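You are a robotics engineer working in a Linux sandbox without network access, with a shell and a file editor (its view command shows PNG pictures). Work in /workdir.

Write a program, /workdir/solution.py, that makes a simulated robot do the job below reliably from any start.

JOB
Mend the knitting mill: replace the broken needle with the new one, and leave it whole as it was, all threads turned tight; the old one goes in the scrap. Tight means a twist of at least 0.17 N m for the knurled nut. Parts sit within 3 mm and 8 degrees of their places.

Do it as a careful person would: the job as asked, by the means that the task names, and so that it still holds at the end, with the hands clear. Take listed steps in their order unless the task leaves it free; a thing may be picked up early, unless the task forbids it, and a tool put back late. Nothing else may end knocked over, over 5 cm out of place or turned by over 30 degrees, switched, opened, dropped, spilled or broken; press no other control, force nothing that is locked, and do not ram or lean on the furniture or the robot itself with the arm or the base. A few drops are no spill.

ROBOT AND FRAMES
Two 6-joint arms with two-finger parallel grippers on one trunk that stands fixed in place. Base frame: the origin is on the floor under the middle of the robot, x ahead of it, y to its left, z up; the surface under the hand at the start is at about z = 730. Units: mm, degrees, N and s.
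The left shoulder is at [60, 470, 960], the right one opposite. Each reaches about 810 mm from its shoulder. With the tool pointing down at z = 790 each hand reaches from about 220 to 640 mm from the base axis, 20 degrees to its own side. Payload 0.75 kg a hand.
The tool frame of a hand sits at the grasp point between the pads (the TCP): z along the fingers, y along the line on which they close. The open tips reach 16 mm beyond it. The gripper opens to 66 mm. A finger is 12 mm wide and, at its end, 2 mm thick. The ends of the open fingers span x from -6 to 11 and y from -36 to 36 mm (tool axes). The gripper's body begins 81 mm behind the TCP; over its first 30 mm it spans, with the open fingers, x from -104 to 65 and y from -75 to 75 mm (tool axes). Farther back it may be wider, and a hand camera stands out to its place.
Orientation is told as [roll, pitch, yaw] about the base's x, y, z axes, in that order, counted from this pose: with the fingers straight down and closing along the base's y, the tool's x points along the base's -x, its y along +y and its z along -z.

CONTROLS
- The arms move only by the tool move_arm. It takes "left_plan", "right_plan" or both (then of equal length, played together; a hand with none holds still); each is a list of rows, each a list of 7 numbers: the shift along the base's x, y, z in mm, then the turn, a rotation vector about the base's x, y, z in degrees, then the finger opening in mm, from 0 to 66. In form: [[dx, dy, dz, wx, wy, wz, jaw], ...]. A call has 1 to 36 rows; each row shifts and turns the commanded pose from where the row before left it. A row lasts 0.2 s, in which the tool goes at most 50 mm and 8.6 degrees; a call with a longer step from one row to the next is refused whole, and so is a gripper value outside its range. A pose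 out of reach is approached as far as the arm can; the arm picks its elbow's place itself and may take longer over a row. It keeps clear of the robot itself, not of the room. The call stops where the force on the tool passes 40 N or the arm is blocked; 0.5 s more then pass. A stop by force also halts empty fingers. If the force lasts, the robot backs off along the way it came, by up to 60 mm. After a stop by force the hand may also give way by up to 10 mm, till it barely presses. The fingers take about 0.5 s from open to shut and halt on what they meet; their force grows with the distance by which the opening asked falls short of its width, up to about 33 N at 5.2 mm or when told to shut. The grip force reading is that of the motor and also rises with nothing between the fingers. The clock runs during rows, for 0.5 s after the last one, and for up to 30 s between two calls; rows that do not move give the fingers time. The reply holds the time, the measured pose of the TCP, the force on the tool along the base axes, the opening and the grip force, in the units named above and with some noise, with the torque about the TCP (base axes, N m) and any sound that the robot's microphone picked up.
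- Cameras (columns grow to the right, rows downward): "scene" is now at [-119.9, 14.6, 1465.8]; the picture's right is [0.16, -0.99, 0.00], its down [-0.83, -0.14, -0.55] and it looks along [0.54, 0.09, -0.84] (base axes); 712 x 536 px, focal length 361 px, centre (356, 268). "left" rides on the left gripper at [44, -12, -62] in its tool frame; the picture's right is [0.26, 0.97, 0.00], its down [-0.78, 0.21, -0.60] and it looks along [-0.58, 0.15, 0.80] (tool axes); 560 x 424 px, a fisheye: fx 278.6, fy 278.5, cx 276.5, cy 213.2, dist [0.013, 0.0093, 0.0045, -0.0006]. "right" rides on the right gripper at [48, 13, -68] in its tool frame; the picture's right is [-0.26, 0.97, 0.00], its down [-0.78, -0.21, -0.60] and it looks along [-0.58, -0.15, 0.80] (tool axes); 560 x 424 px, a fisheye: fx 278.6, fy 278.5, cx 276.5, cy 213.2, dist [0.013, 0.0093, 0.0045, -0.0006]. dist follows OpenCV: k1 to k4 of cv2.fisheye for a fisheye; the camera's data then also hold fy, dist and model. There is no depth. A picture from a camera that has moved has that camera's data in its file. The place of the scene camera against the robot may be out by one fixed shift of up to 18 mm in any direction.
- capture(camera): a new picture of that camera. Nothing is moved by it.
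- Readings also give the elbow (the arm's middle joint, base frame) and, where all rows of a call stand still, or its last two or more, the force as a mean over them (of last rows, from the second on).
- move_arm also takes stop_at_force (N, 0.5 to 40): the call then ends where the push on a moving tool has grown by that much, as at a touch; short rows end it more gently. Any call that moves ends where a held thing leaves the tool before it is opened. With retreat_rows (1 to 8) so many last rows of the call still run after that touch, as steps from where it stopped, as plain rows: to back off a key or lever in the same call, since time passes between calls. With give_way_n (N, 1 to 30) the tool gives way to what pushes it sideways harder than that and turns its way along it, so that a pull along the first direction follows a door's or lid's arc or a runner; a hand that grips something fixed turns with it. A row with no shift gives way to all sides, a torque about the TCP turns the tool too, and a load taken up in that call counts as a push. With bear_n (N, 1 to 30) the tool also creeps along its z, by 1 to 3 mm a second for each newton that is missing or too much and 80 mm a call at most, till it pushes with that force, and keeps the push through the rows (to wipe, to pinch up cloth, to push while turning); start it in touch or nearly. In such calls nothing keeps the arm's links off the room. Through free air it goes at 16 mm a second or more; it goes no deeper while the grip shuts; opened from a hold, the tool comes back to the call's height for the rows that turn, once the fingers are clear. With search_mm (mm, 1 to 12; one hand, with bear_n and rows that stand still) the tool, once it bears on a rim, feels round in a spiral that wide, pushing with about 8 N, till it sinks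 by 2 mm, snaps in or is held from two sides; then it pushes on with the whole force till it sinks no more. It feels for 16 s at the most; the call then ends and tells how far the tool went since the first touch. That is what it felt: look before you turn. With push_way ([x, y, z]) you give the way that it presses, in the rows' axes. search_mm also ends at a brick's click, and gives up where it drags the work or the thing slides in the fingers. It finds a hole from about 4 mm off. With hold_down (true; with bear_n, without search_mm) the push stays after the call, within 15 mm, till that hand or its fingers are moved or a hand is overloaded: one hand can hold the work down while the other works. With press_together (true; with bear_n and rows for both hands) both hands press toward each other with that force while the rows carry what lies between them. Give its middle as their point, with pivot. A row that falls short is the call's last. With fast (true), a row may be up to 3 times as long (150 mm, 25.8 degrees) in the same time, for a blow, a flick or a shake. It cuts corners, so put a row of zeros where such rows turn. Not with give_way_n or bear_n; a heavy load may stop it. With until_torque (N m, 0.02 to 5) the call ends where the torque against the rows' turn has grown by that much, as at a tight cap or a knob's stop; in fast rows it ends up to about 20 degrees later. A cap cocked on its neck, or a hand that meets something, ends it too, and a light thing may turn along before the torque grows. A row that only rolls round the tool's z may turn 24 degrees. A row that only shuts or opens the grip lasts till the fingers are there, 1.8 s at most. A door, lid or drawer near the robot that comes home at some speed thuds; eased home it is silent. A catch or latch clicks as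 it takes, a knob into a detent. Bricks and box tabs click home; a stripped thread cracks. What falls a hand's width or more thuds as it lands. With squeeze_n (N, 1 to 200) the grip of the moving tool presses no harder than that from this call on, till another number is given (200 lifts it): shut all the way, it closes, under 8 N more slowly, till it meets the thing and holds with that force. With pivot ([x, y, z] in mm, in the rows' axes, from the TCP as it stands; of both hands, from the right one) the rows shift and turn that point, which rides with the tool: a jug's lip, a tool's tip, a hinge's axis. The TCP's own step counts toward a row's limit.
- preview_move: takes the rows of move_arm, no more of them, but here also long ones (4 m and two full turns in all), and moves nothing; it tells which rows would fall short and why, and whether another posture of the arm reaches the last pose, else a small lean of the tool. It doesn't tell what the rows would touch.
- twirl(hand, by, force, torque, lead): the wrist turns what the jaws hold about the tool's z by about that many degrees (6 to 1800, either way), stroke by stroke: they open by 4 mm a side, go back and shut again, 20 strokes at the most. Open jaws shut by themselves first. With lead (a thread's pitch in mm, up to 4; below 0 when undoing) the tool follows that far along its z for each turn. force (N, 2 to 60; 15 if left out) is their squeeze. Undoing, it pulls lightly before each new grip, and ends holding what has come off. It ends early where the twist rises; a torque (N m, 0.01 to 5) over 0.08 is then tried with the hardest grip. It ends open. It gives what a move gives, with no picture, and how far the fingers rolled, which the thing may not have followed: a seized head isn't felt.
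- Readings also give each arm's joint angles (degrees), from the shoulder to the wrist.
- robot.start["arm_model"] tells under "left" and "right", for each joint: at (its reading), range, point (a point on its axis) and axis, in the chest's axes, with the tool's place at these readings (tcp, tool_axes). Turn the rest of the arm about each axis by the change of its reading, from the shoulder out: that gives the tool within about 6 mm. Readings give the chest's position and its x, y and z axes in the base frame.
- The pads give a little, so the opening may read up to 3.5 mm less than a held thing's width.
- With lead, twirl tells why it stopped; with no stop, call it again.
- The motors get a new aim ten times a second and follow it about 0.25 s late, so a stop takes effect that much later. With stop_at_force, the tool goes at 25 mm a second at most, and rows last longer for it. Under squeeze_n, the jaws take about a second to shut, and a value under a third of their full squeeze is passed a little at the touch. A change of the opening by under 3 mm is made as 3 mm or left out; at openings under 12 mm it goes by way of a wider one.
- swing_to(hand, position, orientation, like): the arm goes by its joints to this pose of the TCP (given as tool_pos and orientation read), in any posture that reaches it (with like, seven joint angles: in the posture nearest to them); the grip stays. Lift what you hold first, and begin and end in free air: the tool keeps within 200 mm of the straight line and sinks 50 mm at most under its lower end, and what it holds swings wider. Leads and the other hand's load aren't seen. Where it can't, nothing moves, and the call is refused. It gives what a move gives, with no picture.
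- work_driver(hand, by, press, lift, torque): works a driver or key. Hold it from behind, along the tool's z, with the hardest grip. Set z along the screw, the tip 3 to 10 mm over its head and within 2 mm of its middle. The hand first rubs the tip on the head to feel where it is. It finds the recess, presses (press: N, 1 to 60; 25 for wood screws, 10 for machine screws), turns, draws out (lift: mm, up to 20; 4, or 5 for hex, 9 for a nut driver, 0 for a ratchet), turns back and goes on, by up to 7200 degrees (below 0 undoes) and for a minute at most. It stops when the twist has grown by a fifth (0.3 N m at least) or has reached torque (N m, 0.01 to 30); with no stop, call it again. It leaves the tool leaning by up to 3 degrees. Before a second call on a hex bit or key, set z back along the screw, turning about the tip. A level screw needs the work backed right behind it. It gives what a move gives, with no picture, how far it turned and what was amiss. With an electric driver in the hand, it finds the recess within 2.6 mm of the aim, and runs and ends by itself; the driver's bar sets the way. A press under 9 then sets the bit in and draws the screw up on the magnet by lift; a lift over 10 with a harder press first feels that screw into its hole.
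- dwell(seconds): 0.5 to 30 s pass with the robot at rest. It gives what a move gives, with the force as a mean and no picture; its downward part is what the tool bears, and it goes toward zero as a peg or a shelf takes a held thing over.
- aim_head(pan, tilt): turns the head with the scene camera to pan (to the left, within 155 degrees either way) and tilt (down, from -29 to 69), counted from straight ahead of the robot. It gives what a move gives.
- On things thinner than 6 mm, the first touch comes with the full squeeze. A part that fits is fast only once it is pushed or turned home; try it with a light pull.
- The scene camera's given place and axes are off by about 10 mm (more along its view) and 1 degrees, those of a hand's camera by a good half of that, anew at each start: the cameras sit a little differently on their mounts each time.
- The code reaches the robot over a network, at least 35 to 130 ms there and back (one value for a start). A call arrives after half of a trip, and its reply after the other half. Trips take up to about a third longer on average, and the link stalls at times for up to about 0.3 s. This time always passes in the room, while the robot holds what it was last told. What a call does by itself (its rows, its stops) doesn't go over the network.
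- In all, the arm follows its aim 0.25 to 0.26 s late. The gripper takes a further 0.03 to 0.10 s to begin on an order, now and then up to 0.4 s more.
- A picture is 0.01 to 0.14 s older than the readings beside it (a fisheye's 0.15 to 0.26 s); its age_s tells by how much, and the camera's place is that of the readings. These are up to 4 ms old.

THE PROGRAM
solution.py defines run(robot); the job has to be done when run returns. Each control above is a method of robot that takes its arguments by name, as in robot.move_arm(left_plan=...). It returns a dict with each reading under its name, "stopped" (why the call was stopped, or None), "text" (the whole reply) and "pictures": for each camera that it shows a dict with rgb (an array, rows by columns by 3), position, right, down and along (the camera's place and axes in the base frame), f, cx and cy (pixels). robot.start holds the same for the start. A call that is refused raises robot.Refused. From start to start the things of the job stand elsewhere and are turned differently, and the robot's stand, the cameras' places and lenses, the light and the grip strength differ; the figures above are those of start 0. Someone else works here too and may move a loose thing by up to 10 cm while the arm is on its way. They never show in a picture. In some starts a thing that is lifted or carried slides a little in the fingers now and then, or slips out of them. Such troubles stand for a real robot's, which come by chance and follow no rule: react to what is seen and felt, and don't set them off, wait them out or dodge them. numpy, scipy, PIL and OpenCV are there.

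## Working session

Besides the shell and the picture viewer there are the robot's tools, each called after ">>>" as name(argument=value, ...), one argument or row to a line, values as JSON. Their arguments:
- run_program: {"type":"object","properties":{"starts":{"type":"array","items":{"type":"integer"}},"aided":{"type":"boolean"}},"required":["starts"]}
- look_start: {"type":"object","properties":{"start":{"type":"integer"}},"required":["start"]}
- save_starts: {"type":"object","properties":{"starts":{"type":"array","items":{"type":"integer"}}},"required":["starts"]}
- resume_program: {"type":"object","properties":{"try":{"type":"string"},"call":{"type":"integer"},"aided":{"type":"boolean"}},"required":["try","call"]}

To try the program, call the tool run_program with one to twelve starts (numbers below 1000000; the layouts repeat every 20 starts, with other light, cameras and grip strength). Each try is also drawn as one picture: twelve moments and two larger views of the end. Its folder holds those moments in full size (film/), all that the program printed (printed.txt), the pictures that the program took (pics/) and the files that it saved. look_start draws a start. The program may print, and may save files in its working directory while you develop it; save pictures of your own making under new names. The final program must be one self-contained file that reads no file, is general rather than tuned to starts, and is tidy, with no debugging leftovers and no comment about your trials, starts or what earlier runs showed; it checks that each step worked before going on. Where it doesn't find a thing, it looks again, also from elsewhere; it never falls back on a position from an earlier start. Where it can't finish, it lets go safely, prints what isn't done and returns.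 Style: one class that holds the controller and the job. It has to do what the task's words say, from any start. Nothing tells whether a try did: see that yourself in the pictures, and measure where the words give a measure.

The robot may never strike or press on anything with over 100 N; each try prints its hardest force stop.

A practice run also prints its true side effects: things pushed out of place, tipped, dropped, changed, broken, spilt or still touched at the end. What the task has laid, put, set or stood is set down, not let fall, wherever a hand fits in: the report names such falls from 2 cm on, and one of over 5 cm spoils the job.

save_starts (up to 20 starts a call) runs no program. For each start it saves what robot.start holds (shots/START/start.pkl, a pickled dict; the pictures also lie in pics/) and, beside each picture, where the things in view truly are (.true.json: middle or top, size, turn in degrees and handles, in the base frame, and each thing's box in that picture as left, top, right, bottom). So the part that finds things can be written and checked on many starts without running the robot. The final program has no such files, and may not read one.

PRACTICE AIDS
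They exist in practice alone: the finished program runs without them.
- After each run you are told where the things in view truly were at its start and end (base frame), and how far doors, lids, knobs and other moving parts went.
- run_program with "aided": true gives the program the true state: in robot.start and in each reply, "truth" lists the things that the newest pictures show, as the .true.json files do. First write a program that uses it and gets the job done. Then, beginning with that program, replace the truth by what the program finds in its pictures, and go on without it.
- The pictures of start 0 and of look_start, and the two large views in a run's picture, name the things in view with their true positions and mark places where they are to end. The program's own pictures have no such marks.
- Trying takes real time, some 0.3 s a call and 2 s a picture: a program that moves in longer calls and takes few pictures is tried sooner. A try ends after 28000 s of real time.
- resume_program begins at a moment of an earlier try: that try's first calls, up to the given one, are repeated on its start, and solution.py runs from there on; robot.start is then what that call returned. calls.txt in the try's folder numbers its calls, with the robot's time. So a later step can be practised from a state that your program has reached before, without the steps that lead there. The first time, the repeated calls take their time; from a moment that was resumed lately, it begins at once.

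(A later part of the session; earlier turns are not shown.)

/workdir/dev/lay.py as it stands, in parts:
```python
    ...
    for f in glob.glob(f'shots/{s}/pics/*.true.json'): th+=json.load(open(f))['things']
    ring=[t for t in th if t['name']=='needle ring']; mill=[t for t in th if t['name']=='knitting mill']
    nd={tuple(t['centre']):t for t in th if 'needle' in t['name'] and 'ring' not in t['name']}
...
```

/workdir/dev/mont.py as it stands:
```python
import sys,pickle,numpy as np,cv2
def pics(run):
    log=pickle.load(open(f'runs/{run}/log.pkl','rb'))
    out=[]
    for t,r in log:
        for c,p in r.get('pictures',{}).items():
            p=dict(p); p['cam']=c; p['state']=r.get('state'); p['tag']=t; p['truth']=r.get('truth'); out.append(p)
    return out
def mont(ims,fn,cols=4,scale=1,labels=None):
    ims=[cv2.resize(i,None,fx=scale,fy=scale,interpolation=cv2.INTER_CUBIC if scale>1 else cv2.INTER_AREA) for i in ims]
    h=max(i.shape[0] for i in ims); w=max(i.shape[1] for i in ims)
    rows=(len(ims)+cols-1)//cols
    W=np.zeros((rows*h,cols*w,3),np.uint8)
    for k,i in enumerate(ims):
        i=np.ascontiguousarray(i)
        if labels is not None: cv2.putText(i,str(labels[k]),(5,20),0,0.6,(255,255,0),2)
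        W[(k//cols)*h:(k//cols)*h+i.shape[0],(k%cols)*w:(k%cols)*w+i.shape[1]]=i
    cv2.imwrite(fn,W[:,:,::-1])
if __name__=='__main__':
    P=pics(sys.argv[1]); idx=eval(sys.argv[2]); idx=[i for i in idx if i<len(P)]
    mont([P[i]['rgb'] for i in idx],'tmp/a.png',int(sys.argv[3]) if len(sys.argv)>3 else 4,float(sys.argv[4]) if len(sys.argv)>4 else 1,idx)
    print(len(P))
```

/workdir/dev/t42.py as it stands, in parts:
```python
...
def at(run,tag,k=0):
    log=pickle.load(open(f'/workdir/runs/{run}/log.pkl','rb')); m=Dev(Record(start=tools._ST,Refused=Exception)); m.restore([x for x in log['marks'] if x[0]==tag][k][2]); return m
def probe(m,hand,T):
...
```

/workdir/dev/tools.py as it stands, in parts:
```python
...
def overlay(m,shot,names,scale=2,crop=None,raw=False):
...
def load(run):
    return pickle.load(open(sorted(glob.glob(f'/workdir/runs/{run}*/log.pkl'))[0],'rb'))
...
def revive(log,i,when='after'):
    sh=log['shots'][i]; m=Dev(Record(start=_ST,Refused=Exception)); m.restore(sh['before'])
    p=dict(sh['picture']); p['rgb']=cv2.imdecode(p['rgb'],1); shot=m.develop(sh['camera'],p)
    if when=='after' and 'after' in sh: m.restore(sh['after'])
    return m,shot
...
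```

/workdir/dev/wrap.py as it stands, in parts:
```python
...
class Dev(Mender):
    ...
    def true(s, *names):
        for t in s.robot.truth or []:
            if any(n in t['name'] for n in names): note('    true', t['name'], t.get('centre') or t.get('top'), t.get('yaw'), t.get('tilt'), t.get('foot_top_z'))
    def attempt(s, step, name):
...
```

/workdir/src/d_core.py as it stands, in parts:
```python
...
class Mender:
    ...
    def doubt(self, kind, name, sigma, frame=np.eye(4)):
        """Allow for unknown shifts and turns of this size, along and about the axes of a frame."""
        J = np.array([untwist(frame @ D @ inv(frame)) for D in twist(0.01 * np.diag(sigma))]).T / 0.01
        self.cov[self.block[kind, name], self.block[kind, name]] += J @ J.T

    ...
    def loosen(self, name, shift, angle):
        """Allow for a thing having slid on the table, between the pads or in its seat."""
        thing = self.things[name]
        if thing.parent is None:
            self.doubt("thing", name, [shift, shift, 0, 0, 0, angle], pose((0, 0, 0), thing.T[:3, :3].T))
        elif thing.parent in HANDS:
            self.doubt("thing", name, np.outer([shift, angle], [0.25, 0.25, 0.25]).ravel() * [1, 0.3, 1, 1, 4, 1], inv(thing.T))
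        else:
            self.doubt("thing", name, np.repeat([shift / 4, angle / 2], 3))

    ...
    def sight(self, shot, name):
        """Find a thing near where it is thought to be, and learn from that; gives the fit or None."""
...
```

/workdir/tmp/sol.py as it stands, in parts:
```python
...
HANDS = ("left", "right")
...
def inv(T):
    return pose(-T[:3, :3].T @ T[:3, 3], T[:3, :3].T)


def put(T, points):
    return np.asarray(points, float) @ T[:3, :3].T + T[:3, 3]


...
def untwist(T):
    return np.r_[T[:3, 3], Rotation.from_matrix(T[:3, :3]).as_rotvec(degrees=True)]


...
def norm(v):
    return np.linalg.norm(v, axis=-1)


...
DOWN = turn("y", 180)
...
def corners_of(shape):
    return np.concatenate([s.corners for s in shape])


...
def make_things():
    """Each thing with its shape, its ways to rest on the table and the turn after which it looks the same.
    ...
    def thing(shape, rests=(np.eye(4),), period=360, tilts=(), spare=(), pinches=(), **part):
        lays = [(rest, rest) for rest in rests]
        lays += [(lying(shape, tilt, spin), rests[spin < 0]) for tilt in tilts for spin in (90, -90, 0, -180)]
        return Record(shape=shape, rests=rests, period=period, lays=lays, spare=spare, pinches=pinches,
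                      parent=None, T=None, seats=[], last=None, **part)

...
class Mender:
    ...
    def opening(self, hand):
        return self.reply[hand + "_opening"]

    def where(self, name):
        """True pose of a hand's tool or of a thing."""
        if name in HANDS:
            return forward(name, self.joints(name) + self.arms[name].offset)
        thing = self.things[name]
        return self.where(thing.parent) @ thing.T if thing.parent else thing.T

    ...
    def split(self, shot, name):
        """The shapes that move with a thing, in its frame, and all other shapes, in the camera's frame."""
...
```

```bash
cd /workdir; awk '/mark do_up_nut right nut/{f=1} f' runs/032_start117/notes.txt | cut -c1-170 | tail -n +91 | head -50; cat dev/v.py; python - <<'E'
import sys; sys.path.insert(0,'dev')
from tools import *
log=load('032_start117')
for i in (73,74,75,81,84,86,87,88,89,90):
    m,shot=revive(log,i); t=[x for x in log['shots'][i]['truth'] if 'guide' in x['name']]; M=[x for x in log['shots'][i]['truth'] if 'mill' in x['name']]
    print(i,t and (t[0]['centre'],t[0]['yaw'],t[0]['tilt'],t[0]['foot_top_z']), 'est', put(m.where('guide'),(-16.7,0,31)).round(1), untwist(m.where('guide'))[3:].round(1), 'inhand',untwist(inv(m.things['guide'].T)@DOWN).round(1), m.opening('right'))
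E
python dev/v.py 032_start117 "[74,75,86,89]" 2 3 guide "(600,500)"
```

```text
563 1684   sink 0.0 [ 1.3 -0.1 21.8  0.3 -0.4 -0.1] [1.3, 1.1, 12.3]
564 1687   sink 0.0 [ 2.1 -0.1 21.4  0.3 -0.6 -0.2] [1.4, -0.5, 13.9]
565 1690   sink 2.0 [ 3.5  0.2 20.5  0.2 -1.  -0.1] [3.7, -0.5, 17.4]
567 1694 pic 89 right mill True 0.9 0.74 [ 0.   0.1 -0.   0.  -0.   0. ]
567 1694 pic 89 right guide True 0.72 0.68 [ 0. -0. -0. -0. -0. -0.]
567 1694 sink guide (15, 2, 20) [-0.7  0.5 24.2 -0.   0.  -0. ]
568 1697   sink 0.0 [ 1.8  0.2 21.8  0.3 -0.6 -0.1] [2.1, 0.2, 12.2]
569 1700   sink 0.0 [ 2.2  0.3 21.6  0.3 -0.7 -0.2] [0.7, -0.1, 13.4]
570 1703   sink 2.0 [ 2.9  0.3 20.9  0.3 -0.9  0.1] [3.8, -0.1, 16.3]
572 1708 pic 90 right mill True 0.84 0.73 [-0. -0. -0. -0.  0.  0.]
572 1708 pic 90 right guide True 0.7 0.67 [ 0. -0. -0. -0. -0.  0.]
572 1708 sink guide (15, 2, 20) [-0.4 -0.7 24.6 -0.1  0.2 -0.2]
573 1710   sink 0.0 [ 1.6 -0.2 21.5  0.2 -0.4 -0.1] [6.1, 1.9, 12.1]
574 1714   sink 0.0 [ 3.5  0.2 20.5  0.4 -0.9 -0.1] [5.9, 0.6, 13.5]
575 1717   sink 2.0 [ 2.9  0.1 20.8  0.3 -0.7 -0.2] [-4.4, -4.4, 13.8]
577 1721 pic 91 right mill True 0.91 0.72 [-0.1 -0.1  0.1 -0.   0.   0. ]
577 1721 pic 91 right guide True 0.69 0.66 [ 0. -0. -0. -0.  0. -0.]
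578 1723 sink guide (15, 2, 20) [ 0.6 -0.1 23.6 -0.1 -0.2 -0.1]
579 1726   sink 0.0 [ 1.7  0.1 21.5  0.3 -0.4 -0.2] [2.0, 0.2, 13.5]
580 1728   sink 0.0 [ 2.   0.1 21.1  0.3 -0.4 -0.2] [-0.3, -1.9, 14.4]
581 1731   sink 2.0 [ 2.9 -0.1 20.5  0.4 -0.7 -0.1] [2.7, -0.4, 16.5]
583 1735 pic 92 right mill True 0.88 0.74 [-0. -0.  0. -0.  0.  0.]
583 1735 pic 92 right guide True 0.67 0.65 [ 0.1 -0.  -0.  -0.  -0.  -0. ]
584 1737 sink guide (15, 2, 20) [ 0.7  0.2 24.7  0.1 -0.  -0.1]
585 1739   sink 0.0 [ 0.5 -0.1 21.9 -0.   0.  -0.1] [0.2, 0.1, 11.1]
586 1742   sink 0.0 [ 2.4 -0.1 20.7  0.  -0.5 -0.1] [3.4, 0.1, 13.9]
587 1745   sink 2.0 [ 3.3  0.  20.2  0.2 -0.7 -0. ] [-1.5, -3.2, 13.5]
589 1749 pic 93 right mill True 0.87 0.73 [-0. -0.  0. -0.  0.  0.]
589 1750 pic 93 right guide True 0.85 0.8 [ 4.6  4.2 -2.4  4.1 -2.9  1. ]
590 1753 sink guide (15, 2, 20) [ 0.3  0.3 25.   0.1 -0.4 -0.2]
591 1754   sink 0.0 [ 0.2  0.2 18.4 -0.  -0.1 -0. ] [1.4, 0.0, 5.1]
592 1756   sink 0.0 [-0.3 -0.1 17.  -0.  -0.  -0.1] [-4.1, -2.2, 9.1]
593 1760   sink 2.0 [-1.3 -1.2  9.9 -0.1  0.5 -0.1] [1.6, 0.8, 6.1]
593 1760 sink guide (1, 2, 20) [-1.6  0.5  9.9 -0.1  0.5 -0.1]
594 1763   sink 0.0 [-1.1  0.3  3.7 -0.2  0.2 -0.1] [1.6, 0.6, 5.7]
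595 1767   sink 0.0 [-1.5  0.2  0.8 -0.2  0.2 -0.1] [-0.1, -0.5, 7.3]
599 1775 pic 94 right mill True 0.81 0.73 [-0.3  0.2 -0.2  0.   0.  -0. ]
599 1775 pic 94 right guide True 0.88 0.96 [ 0.3 -0.2  0.8  0.2  0.1 -0.9]
601 1778 pic 95 right mill True 0.86 0.83 [-0.  -0.   0.2  0.   0.  -0. ]
603 1781   press right 0 [103.5   3.8 128.2] [-0.8, 0.3, 9.1]
604 1785   press right 4 [102.8   3.7 126.7] [0.4, 0.0, 15.3]
605 1789   ! move_arm ['t: 991.7', 'heard: snap']
605 1789   press right 6 [102.7   2.2 126.6] [6.7, 4.3, 22.6]
609 1797 pic 96 right mill True 0.88 0.83 [ 0.3  0.8 -0.2  0.   0.  -0.1]
609 1797 pic 96 right guide True 0.97 1.05 [ 0.2  0.1 -0.6 -0.1  0.   0.2]
609 1797     true yarn guide [395.0, -262.0, 825.0] -86.0 0 [794.0, 856.0]
609 1797 == mark fit_guide guide t 1000.0
from tools import *
# v.py run idx cols scale [names|-] [crop]
log=load(sys.argv[1]); idx=[i for i in eval(sys.argv[2]) if i<len(log['shots'])]; ims=[]
for i in idx:
    m,shot=revive(log,i); names=sys.argv[5].split(',') if len(sys.argv)>5 else [n for n in dict.fromkeys(f[0] for f in log['shots'][i]['fits'])]
    names=[n for n in names if n!='-']
    im=overlay(m,shot,names,float(sys.argv[4]),raw=True)
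    if len(sys.argv)>6:
        x0,x1,y0,y1=[int(v*float(sys.argv[4])) for v in eval(sys.argv[6])]; im=im[y0:y1,x0:x1]
    ims.append(im)
mont(ims,'tmp/a.png',int(sys.argv[3]),1,idx)
73 ([413.0, -278.0, 826.0], 4.0, 0, [795.0, 857.0]) est [ 407.4 -277.   825. ] [ 0.  0. 93.] inhand [ -0.   98.  -64.  127.3 127.3  -0. ] 28.4
74 ([395.0, -263.0, 855.0], -86.0, 1, [823.0, 886.0]) est [ 387.  -262.   856.3] [-1.8  5.6  2.4] inhand [ 0.  -0.2 59.9  1.5  2.3  0.8] 14.8
75 ([397.0, -262.0, 847.0], -85.0, 7, [814.0, 881.0]) est [ 389.7 -261.1  849.2] [-0.   0.7  3.3] inhand [ 0.  -0.2 59.9  1.5  1.7  0.9] 14.8
81 ([399.0, -261.0, 849.0], -85.0, 8, [814.0, 883.0]) est [ 391.9 -260.1  850. ] [-1.4 -0.2  2.6] inhand [-0.  -0.1 60.   3.   1.4  1.7] 14.8
84 ([396.0, -259.0, 848.0], -85.0, 9, [814.0, 883.0]) est [ 388.7 -258.2  850. ] [ 0.1 -0.2  3.3] inhand [-0.  -0.2 60.   3.3  1.3  1.7] 14.8
86 ([396.0, -262.0, 849.0], -85.0, 7, [815.0, 883.0]) est [ 388.4 -262.   852.7] [-0.2 -2.   3.4] inhand [ 2.5 -0.8 67.3  3.8  3.5  1.3] 14.8
87 ([399.0, -262.0, 845.0], -85.0, 6, [812.0, 879.0]) est [ 390.9 -261.9  849.3] [ 0.1 -0.1  3.5] inhand [ 2.4 -0.8 67.5  3.7  3.6  1.3] 14.8
88 ([399.0, -261.0, 847.0], -85.0, 6, [813.0, 880.0]) est [ 391.5 -260.9  850.4] [-0.2 -0.1  3.3] inhand [ 2.4 -0.9 67.6  3.8  3.6  1.3] 14.8
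89 ([398.0, -262.0, 845.0], -85.0, 6, [812.0, 879.0]) est [ 390.2 -261.6  849.2] [-0.   0.   3.3] inhand [ 2.3 -0.9 67.6  3.8  3.6  1.3] 14.8
90 ([399.0, -261.0, 846.0], -85.0, 6, [813.0, 879.0]) est [ 391.3 -261.   849.7] [-0.1  0.2  3.1] inhand [ 2.3 -0.9 67.7  3.9  3.6  1.3] 14.8Traceback (most recent call last):
  File "/workdir/dev/v.py", line 9, in <module>
    x0,x1,y0,y1=[int(v*float(sys.argv[4])) for v in eval(sys.argv[6])]; im=im[y0:y1,x0:x1]
    ^^^^^^^^^^^
ValueError: not enough values to unpack (expected 4, got 2)
```

View /workdir/tmp/a.png

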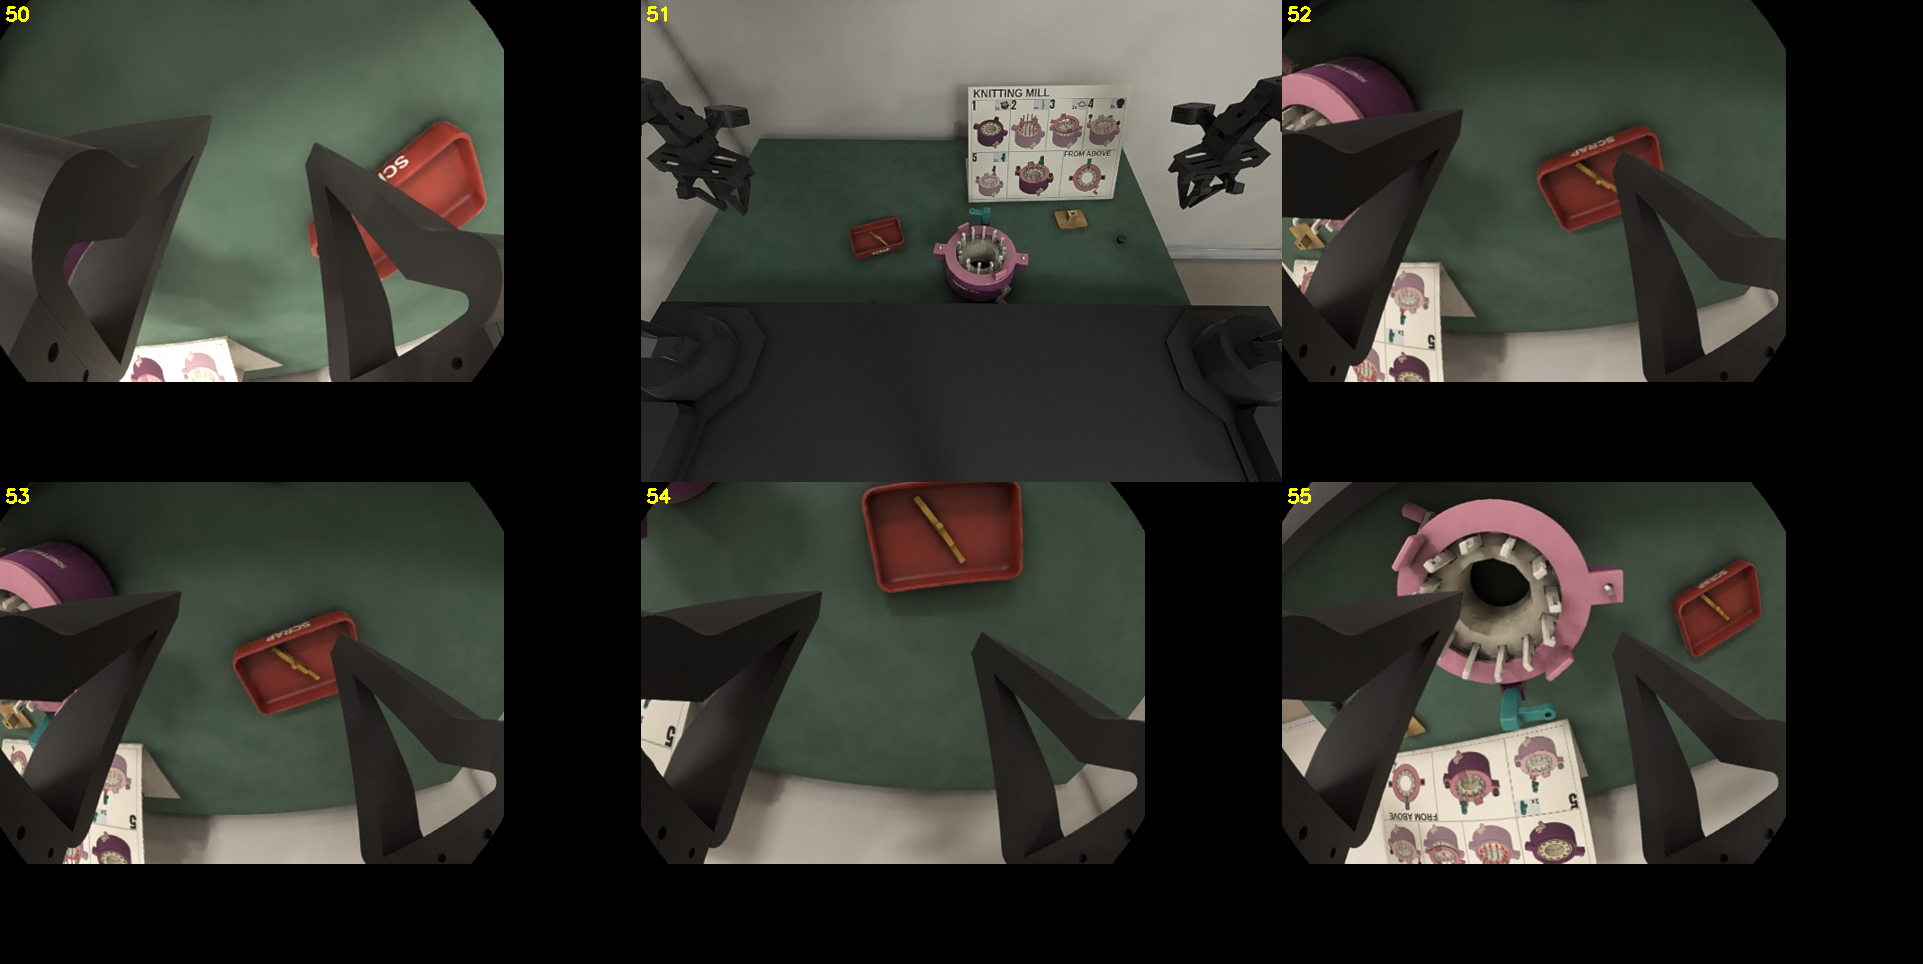

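```bash
cd /workdir; python dev/v.py 032_start117 "[74,84,89,93]" 2 2.5 guide "(130,450,60,320)"
```

```text
(no output)
```

View /workdir/tmp/a.png

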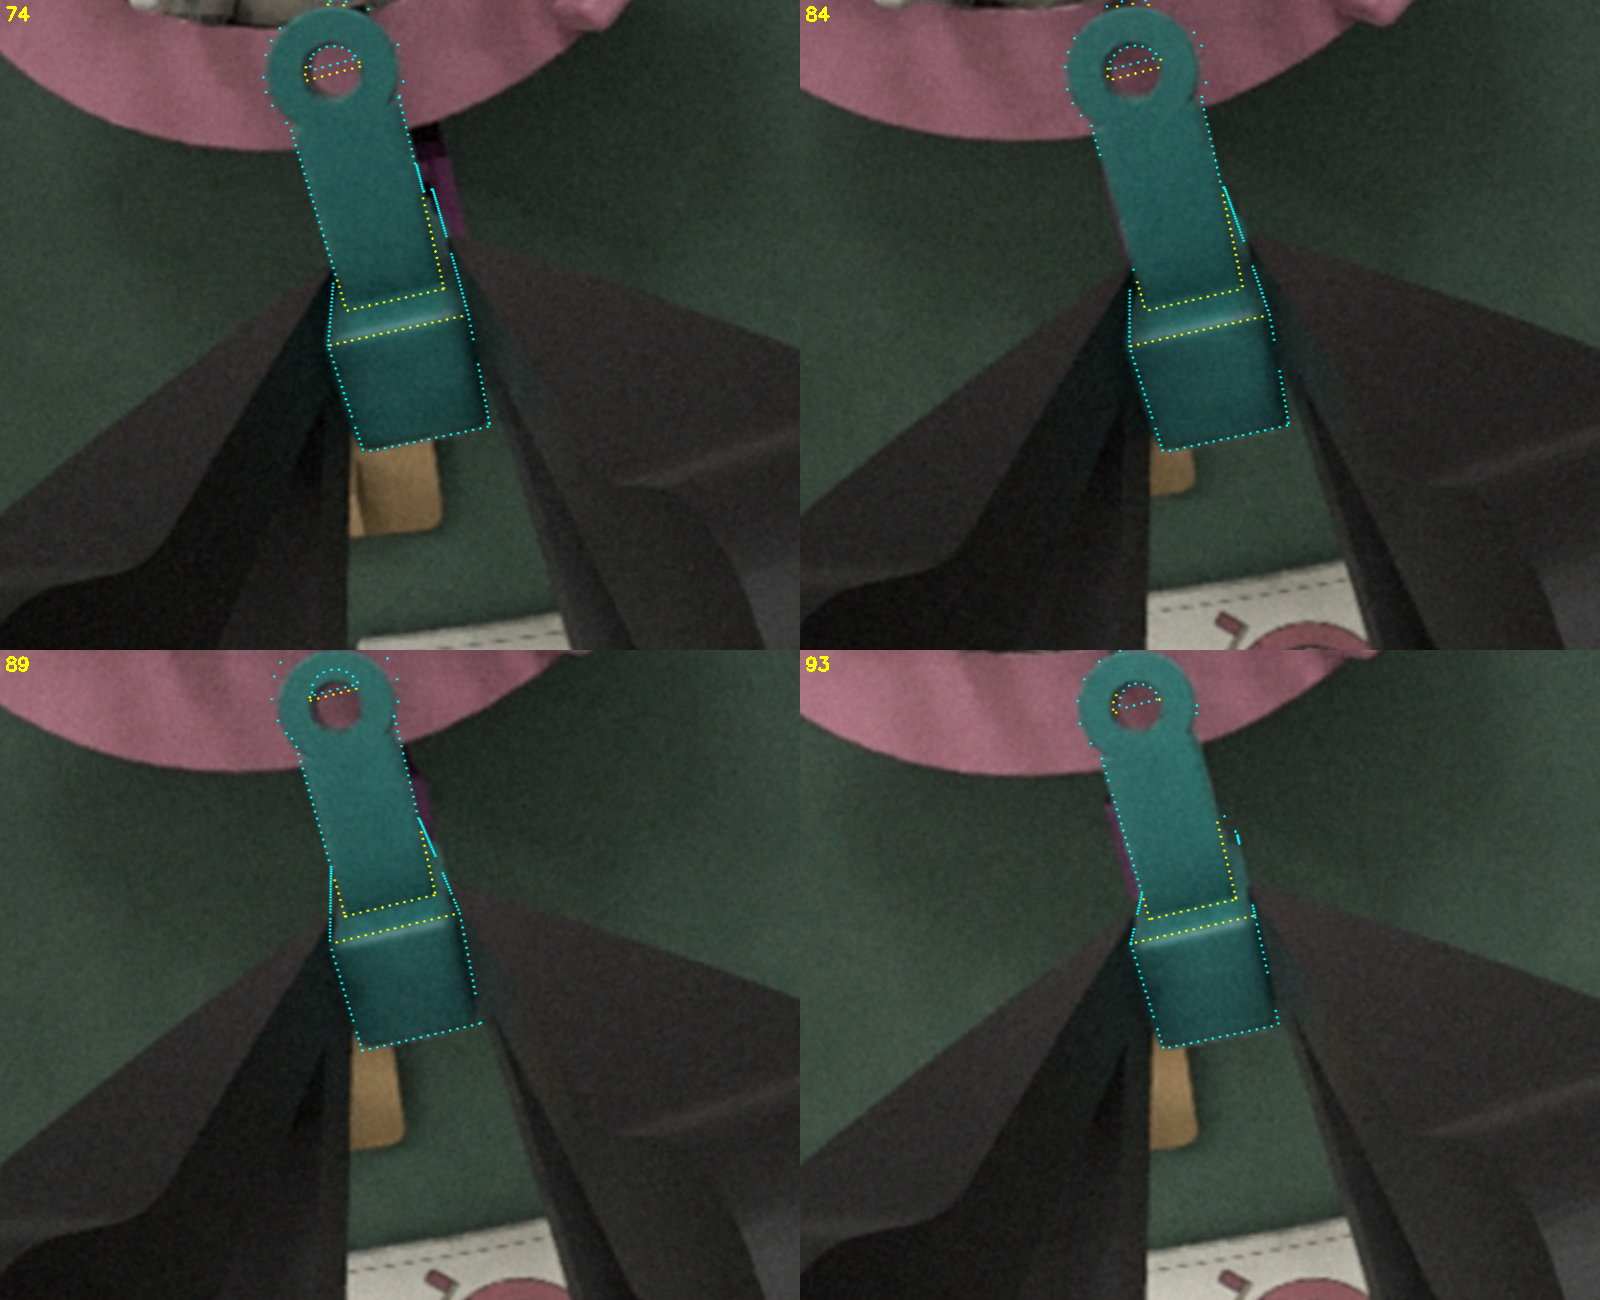

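```bash
cd /workdir; cat > dev/t51.py <<'E'
import sys; sys.path.insert(0,'dev')
from tools import *
key={'guide':'yarn guide','ring':'needle ring'}
for f in sorted(sum([glob.glob(f'runs/{r}_start*/log.pkl') for r in sys.argv[1:]],[])):
    log=pickle.load(open(f,'rb'))
    for i,sh in enumerate(log['shots']):
        if 'after' not in sh: continue
        for n,t in sh['before']['things'].items():
            a=sh['after']['things'][n]
            if t.parent in HANDS and a.parent==t.parent and any(x[0]==n for x in sh['fits']):
                d=untwist(inv(t.T)@a.T); shares=[round(x[2],2) for x in sh['fits'] if x[0]==n]
                c=corners_of(make_things()[n].shape).mean(0); dc=put(inv(t.T)@a.T,c)-c
                if norm(dc)>2.5 or norm(d[3:])>3 or max(shares)<0.6: print(f.split('/')[1],i,n,t.parent,dc.round(1),d[3:].round(1),shares)
E
python dev/t51.py 030 032
```

```text
030_start1 54 left nut left [ 0.5  0.2 -3. ] [ 0.3 -1.5 -0.2] [np.float64(0.6), np.float64(0.85)]
030_start19 46 new needle left [ 0. -0.  0.] [-0.  0.  0.] [np.float64(0.3), np.float64(0.31)]
030_start19 48 new needle left [-0.5  0.  -0.8] [-0.1 -0.6  0.3] [np.float64(0.57), np.float64(0.56)]
030_start19 49 new needle left [-0.2  0.1 -0.1] [-0.1 -0.1  0.1] [np.float64(0.55), np.float64(0.57)]
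030_start4 44 new needle right [-2.7 -0.   0.2] [0.  1.3 1. ] [np.float64(0.82)]
030_start4 48 ring right [ -0.4   0.7 -10.2] [ 1.   0.9 -0.2] [np.float64(0.51), np.float64(0.79)]
030_start8 36 ring left [-2.7  3.4 -4.5] [2.9 2.3 0.1] [np.float64(0.17), np.float64(0.82)]
030_start8 47 ring left [-3.   3.4 -3.3] [2.6 2.6 0.1] [np.float64(0.57), np.float64(0.82)]
032_start100 51 left nut left [ 0.5  0.1 -2.9] [-0.1 -1.1 -0.1] [np.float64(0.53), np.float64(0.89)]
032_start103 10 guide left [-0.7  0.1 -7.4] [ 0.6 -3.9 -0.9] [np.float64(0.58), np.float64(0.93)]
032_start106 10 guide right [-0.6  0.1  1.7] [-0.8  2.6  0.1] [np.float64(0.5), np.float64(0.54)]
032_start110 10 guide left [ 1.5 -0.3  2.6] [ 1.5  5.8 -0.2] [np.float64(0.42), np.float64(0.66)]
032_start113 36 ring left [-0.6  1.  -6.7] [1.6 1.  0. ] [np.float64(0.22), np.float64(0.73)]
032_start113 45 new needle left [-2.6  4.8  1.2] [-5.3 -3.5  2.4] [np.float64(0.45), np.float64(0.62)]
032_start113 46 new needle left [5.8 0.3 0.8] [-0.3  5.2 -2. ] [np.float64(0.81)]
032_start113 47 new needle right [ 0.3 -2.7 -2.9] [4.2 0.6 0.1] [np.float64(0.6), np.float64(0.74)]
032_start117 54 left nut right [-0.2  1.6 -3.6] [ 0.9 -0.3 -0.1] [np.float64(0.5), np.float64(0.95)]
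032_start117 74 guide right [-1.7  0.2 -4.2] [-1.5  5.8 -0.7] [np.float64(0.33), np.float64(0.63)]
032_start117 76 guide right [-0.1  0.   0.1] [-0.1  0.3 -0. ] [np.float64(0.56), np.float64(0.57)]
032_start117 79 guide right [-0.  0.  0.] [-0.  0. -0.] [np.float64(0.53), np.float64(0.57)]
032_start117 80 guide right [-0.  0.  0.] [-0.  0.  0.] [np.float64(0.55), np.float64(0.54)]
032_start117 84 guide right [ 0.   0.  -0.1] [-0.  -0.1  0. ] [np.float64(0.53), np.float64(0.54)]
032_start117 86 guide right [-1.7  0.4 -8.4] [-0.5 -2.2  0.3] [np.float64(0.7)]
032_start117 93 guide right [ 2.2  0.4 -3.9] [ 4.1 -2.9  1. ] [np.float64(0.62), np.float64(0.85)]
032_start118 43 new needle right [0.  0.4 0.1] [0.1 0.7 0.2] [np.float64(0.58), np.float64(0.57)]
032_start118 44 new needle right [ 0.1  0.1 -0.1] [ 0.   0.  -0.1] [np.float64(0.54), np.float64(0.53)]
032_start118 45 new needle right [ 0.   0.1 -0. ] [0.1 0.  0. ] [np.float64(0.59), np.float64(0.57)]
```

```bash
cd /workdir; python - <<'E'
import sys; sys.path.insert(0,'dev'); from ed import *
sub('d_core.py',"""            self.doubt("thing", name, np.outer([shift, angle], [0.25, 0.25, 0.25]).ravel() * [1, 0.3, 1, 1, 4, 1], inv(thing.T))
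""","""            self.doubt("thing", name, np.repeat([shift, angle], 3) * [0.2, 0.07, 0.2, 0.2, 0.5, 0.2], inv(thing.T))
            self.doubt("thing", name, [0, 0, 0.6 * shift, 0, 0, 0], inv(self.where(name)))
""")
E
cat > dev/t52.py <<'E'
import sys; sys.path.insert(0,'dev')
from tools import *
ims=[]
for run,i,n in [('030_start1/',54,'left nut'),('030_start4',48,'ring'),('030_start8',36,'ring'),('030_start8',47,'ring'),('032_start103',10,'guide'),('032_start106',10,'guide'),('032_start110',10,'guide'),('032_start113',36,'ring'),('032_start113',45,'new needle'),('032_start113',47,'new needle'),('032_start117',54,'left nut'),('032_start117',74,'guide'),('032_start117',86,'guide')]:
    log=pickle.load(open(f'runs/{run}/log.pkl','rb')); out=[]
    for seed in range(3):
        m,shot=revive(log,i,'before'); m.rng=np.random.default_rng(seed); T=m.things[n].T.copy()
        if any(f[0]=='mill' for f in log['shots'][i]['fits']): m.sight(shot,'mill')
        f=m.sight(shot,n); c=corners_of(m.things[n].shape).mean(0); D=inv(T)@m.things[n].T
        out.append((round(float(f.share),2) if f else None,(put(D,c)-c).round(1).tolist(),untwist(D)[3:].round(1).tolist()))
    print(run,i,n,*out)
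    if n!='ring' and n!='left nut': ims.append(overlay(m,shot,[n],2,(500,600),raw=True))
mont(ims,'tmp/a.png',4,1,list(range(len(ims))))
E
python dev/t52.py
```

```text
030_start1/ 54 left nut (0.89, [0.8, 0.2, -3.5], [0.2, -0.2, -0.0]) (0.89, [0.8, 0.2, -3.5], [0.2, -0.2, -0.0]) (0.89, [0.8, 0.2, -3.5], [0.2, -0.2, -0.0])
030_start4 48 ring (0.8, [-0.4, 0.7, -10.3], [1.0, 1.0, -0.2]) (0.8, [-0.4, 0.7, -10.3], [1.0, 1.0, -0.2]) (0.8, [-0.4, 0.7, -10.3], [1.0, 1.0, -0.2])
030_start8 36 ring (0.83, [-2.7, 3.4, -4.5], [2.9, 2.5, 0.1]) (0.81, [-2.7, 3.4, -4.5], [2.9, 2.4, 0.1]) (0.82, [-2.7, 3.3, -4.6], [2.9, 2.4, 0.1])
030_start8 47 ring (0.82, [-3.0, 3.4, -3.4], [2.6, 2.6, 0.1]) (0.82, [-3.0, 3.4, -3.4], [2.6, 2.6, 0.1]) (0.81, [-3.0, 3.4, -3.4], [2.6, 2.6, 0.1])
032_start103 10 guide (0.92, [-0.7, -0.0, -7.6], [0.6, -3.8, -0.7]) (0.94, [-0.7, -0.0, -7.6], [0.6, -3.8, -0.7]) (0.92, [-0.8, -0.0, -7.6], [0.6, -3.8, -0.8])
032_start106 10 guide (0.76, [1.3, 0.2, 2.7], [-1.0, 5.1, 0.1]) (0.62, [0.2, 0.5, 2.1], [-0.8, 3.7, -0.8]) (0.76, [1.4, 0.2, 2.7], [-1.0, 5.2, 0.1])
032_start110 10 guide (0.66, [1.5, -0.3, 2.6], [1.4, 5.7, -0.2]) (0.66, [1.5, -0.3, 2.6], [1.4, 5.7, -0.1]) (0.62, [1.5, -0.2, 2.6], [1.4, 5.7, -0.2])
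032_start113 36 ring (0.75, [-0.6, 0.9, -6.6], [1.6, 1.2, 0.0]) (0.75, [-0.6, 0.9, -6.6], [1.6, 1.1, 0.0]) (0.76, [-0.6, 0.9, -6.6], [1.6, 1.1, 0.0])
032_start113 45 new needle (0.76, [-12.7, 2.4, 15.5], [0.7, 1.6, 0.1]) (0.45, [0.3, -0.3, -0.3], [0.2, 0.2, -0.1]) (0.45, [0.3, -0.3, -0.3], [0.2, 0.2, -0.1])
032_start113 47 new needle (0.75, [0.3, -2.4, -2.8], [3.9, 0.6, -0.2]) (0.75, [0.3, -2.4, -2.8], [3.9, 0.6, -0.2]) (0.75, [0.3, -2.4, -2.8], [3.9, 0.6, -0.2])
032_start117 54 left nut (1.0, [-0.1, 1.7, -3.8], [0.0, -0.1, 0.0]) (1.0, [-0.1, 1.7, -3.8], [0.0, -0.1, 0.0]) (1.0, [-0.1, 1.7, -3.8], [0.0, -0.1, 0.0])
032_start117 74 guide (0.6, [-0.9, -0.1, -7.0], [-0.9, -0.1, -0.1]) (0.58, [-0.9, -0.1, -7.0], [-0.9, -0.2, 0.0]) (0.6, [-0.9, -0.1, -6.9], [-0.9, -0.1, -0.0])
032_start117 86 guide (0.65, [-1.1, 0.4, -8.1], [-0.5, 0.0, 0.1]) (0.69, [0.3, 0.6, -8.9], [1.5, -6.3, 1.1]) (0.71, [0.4, 0.6, -9.0], [1.5, -6.7, 1.1])
```

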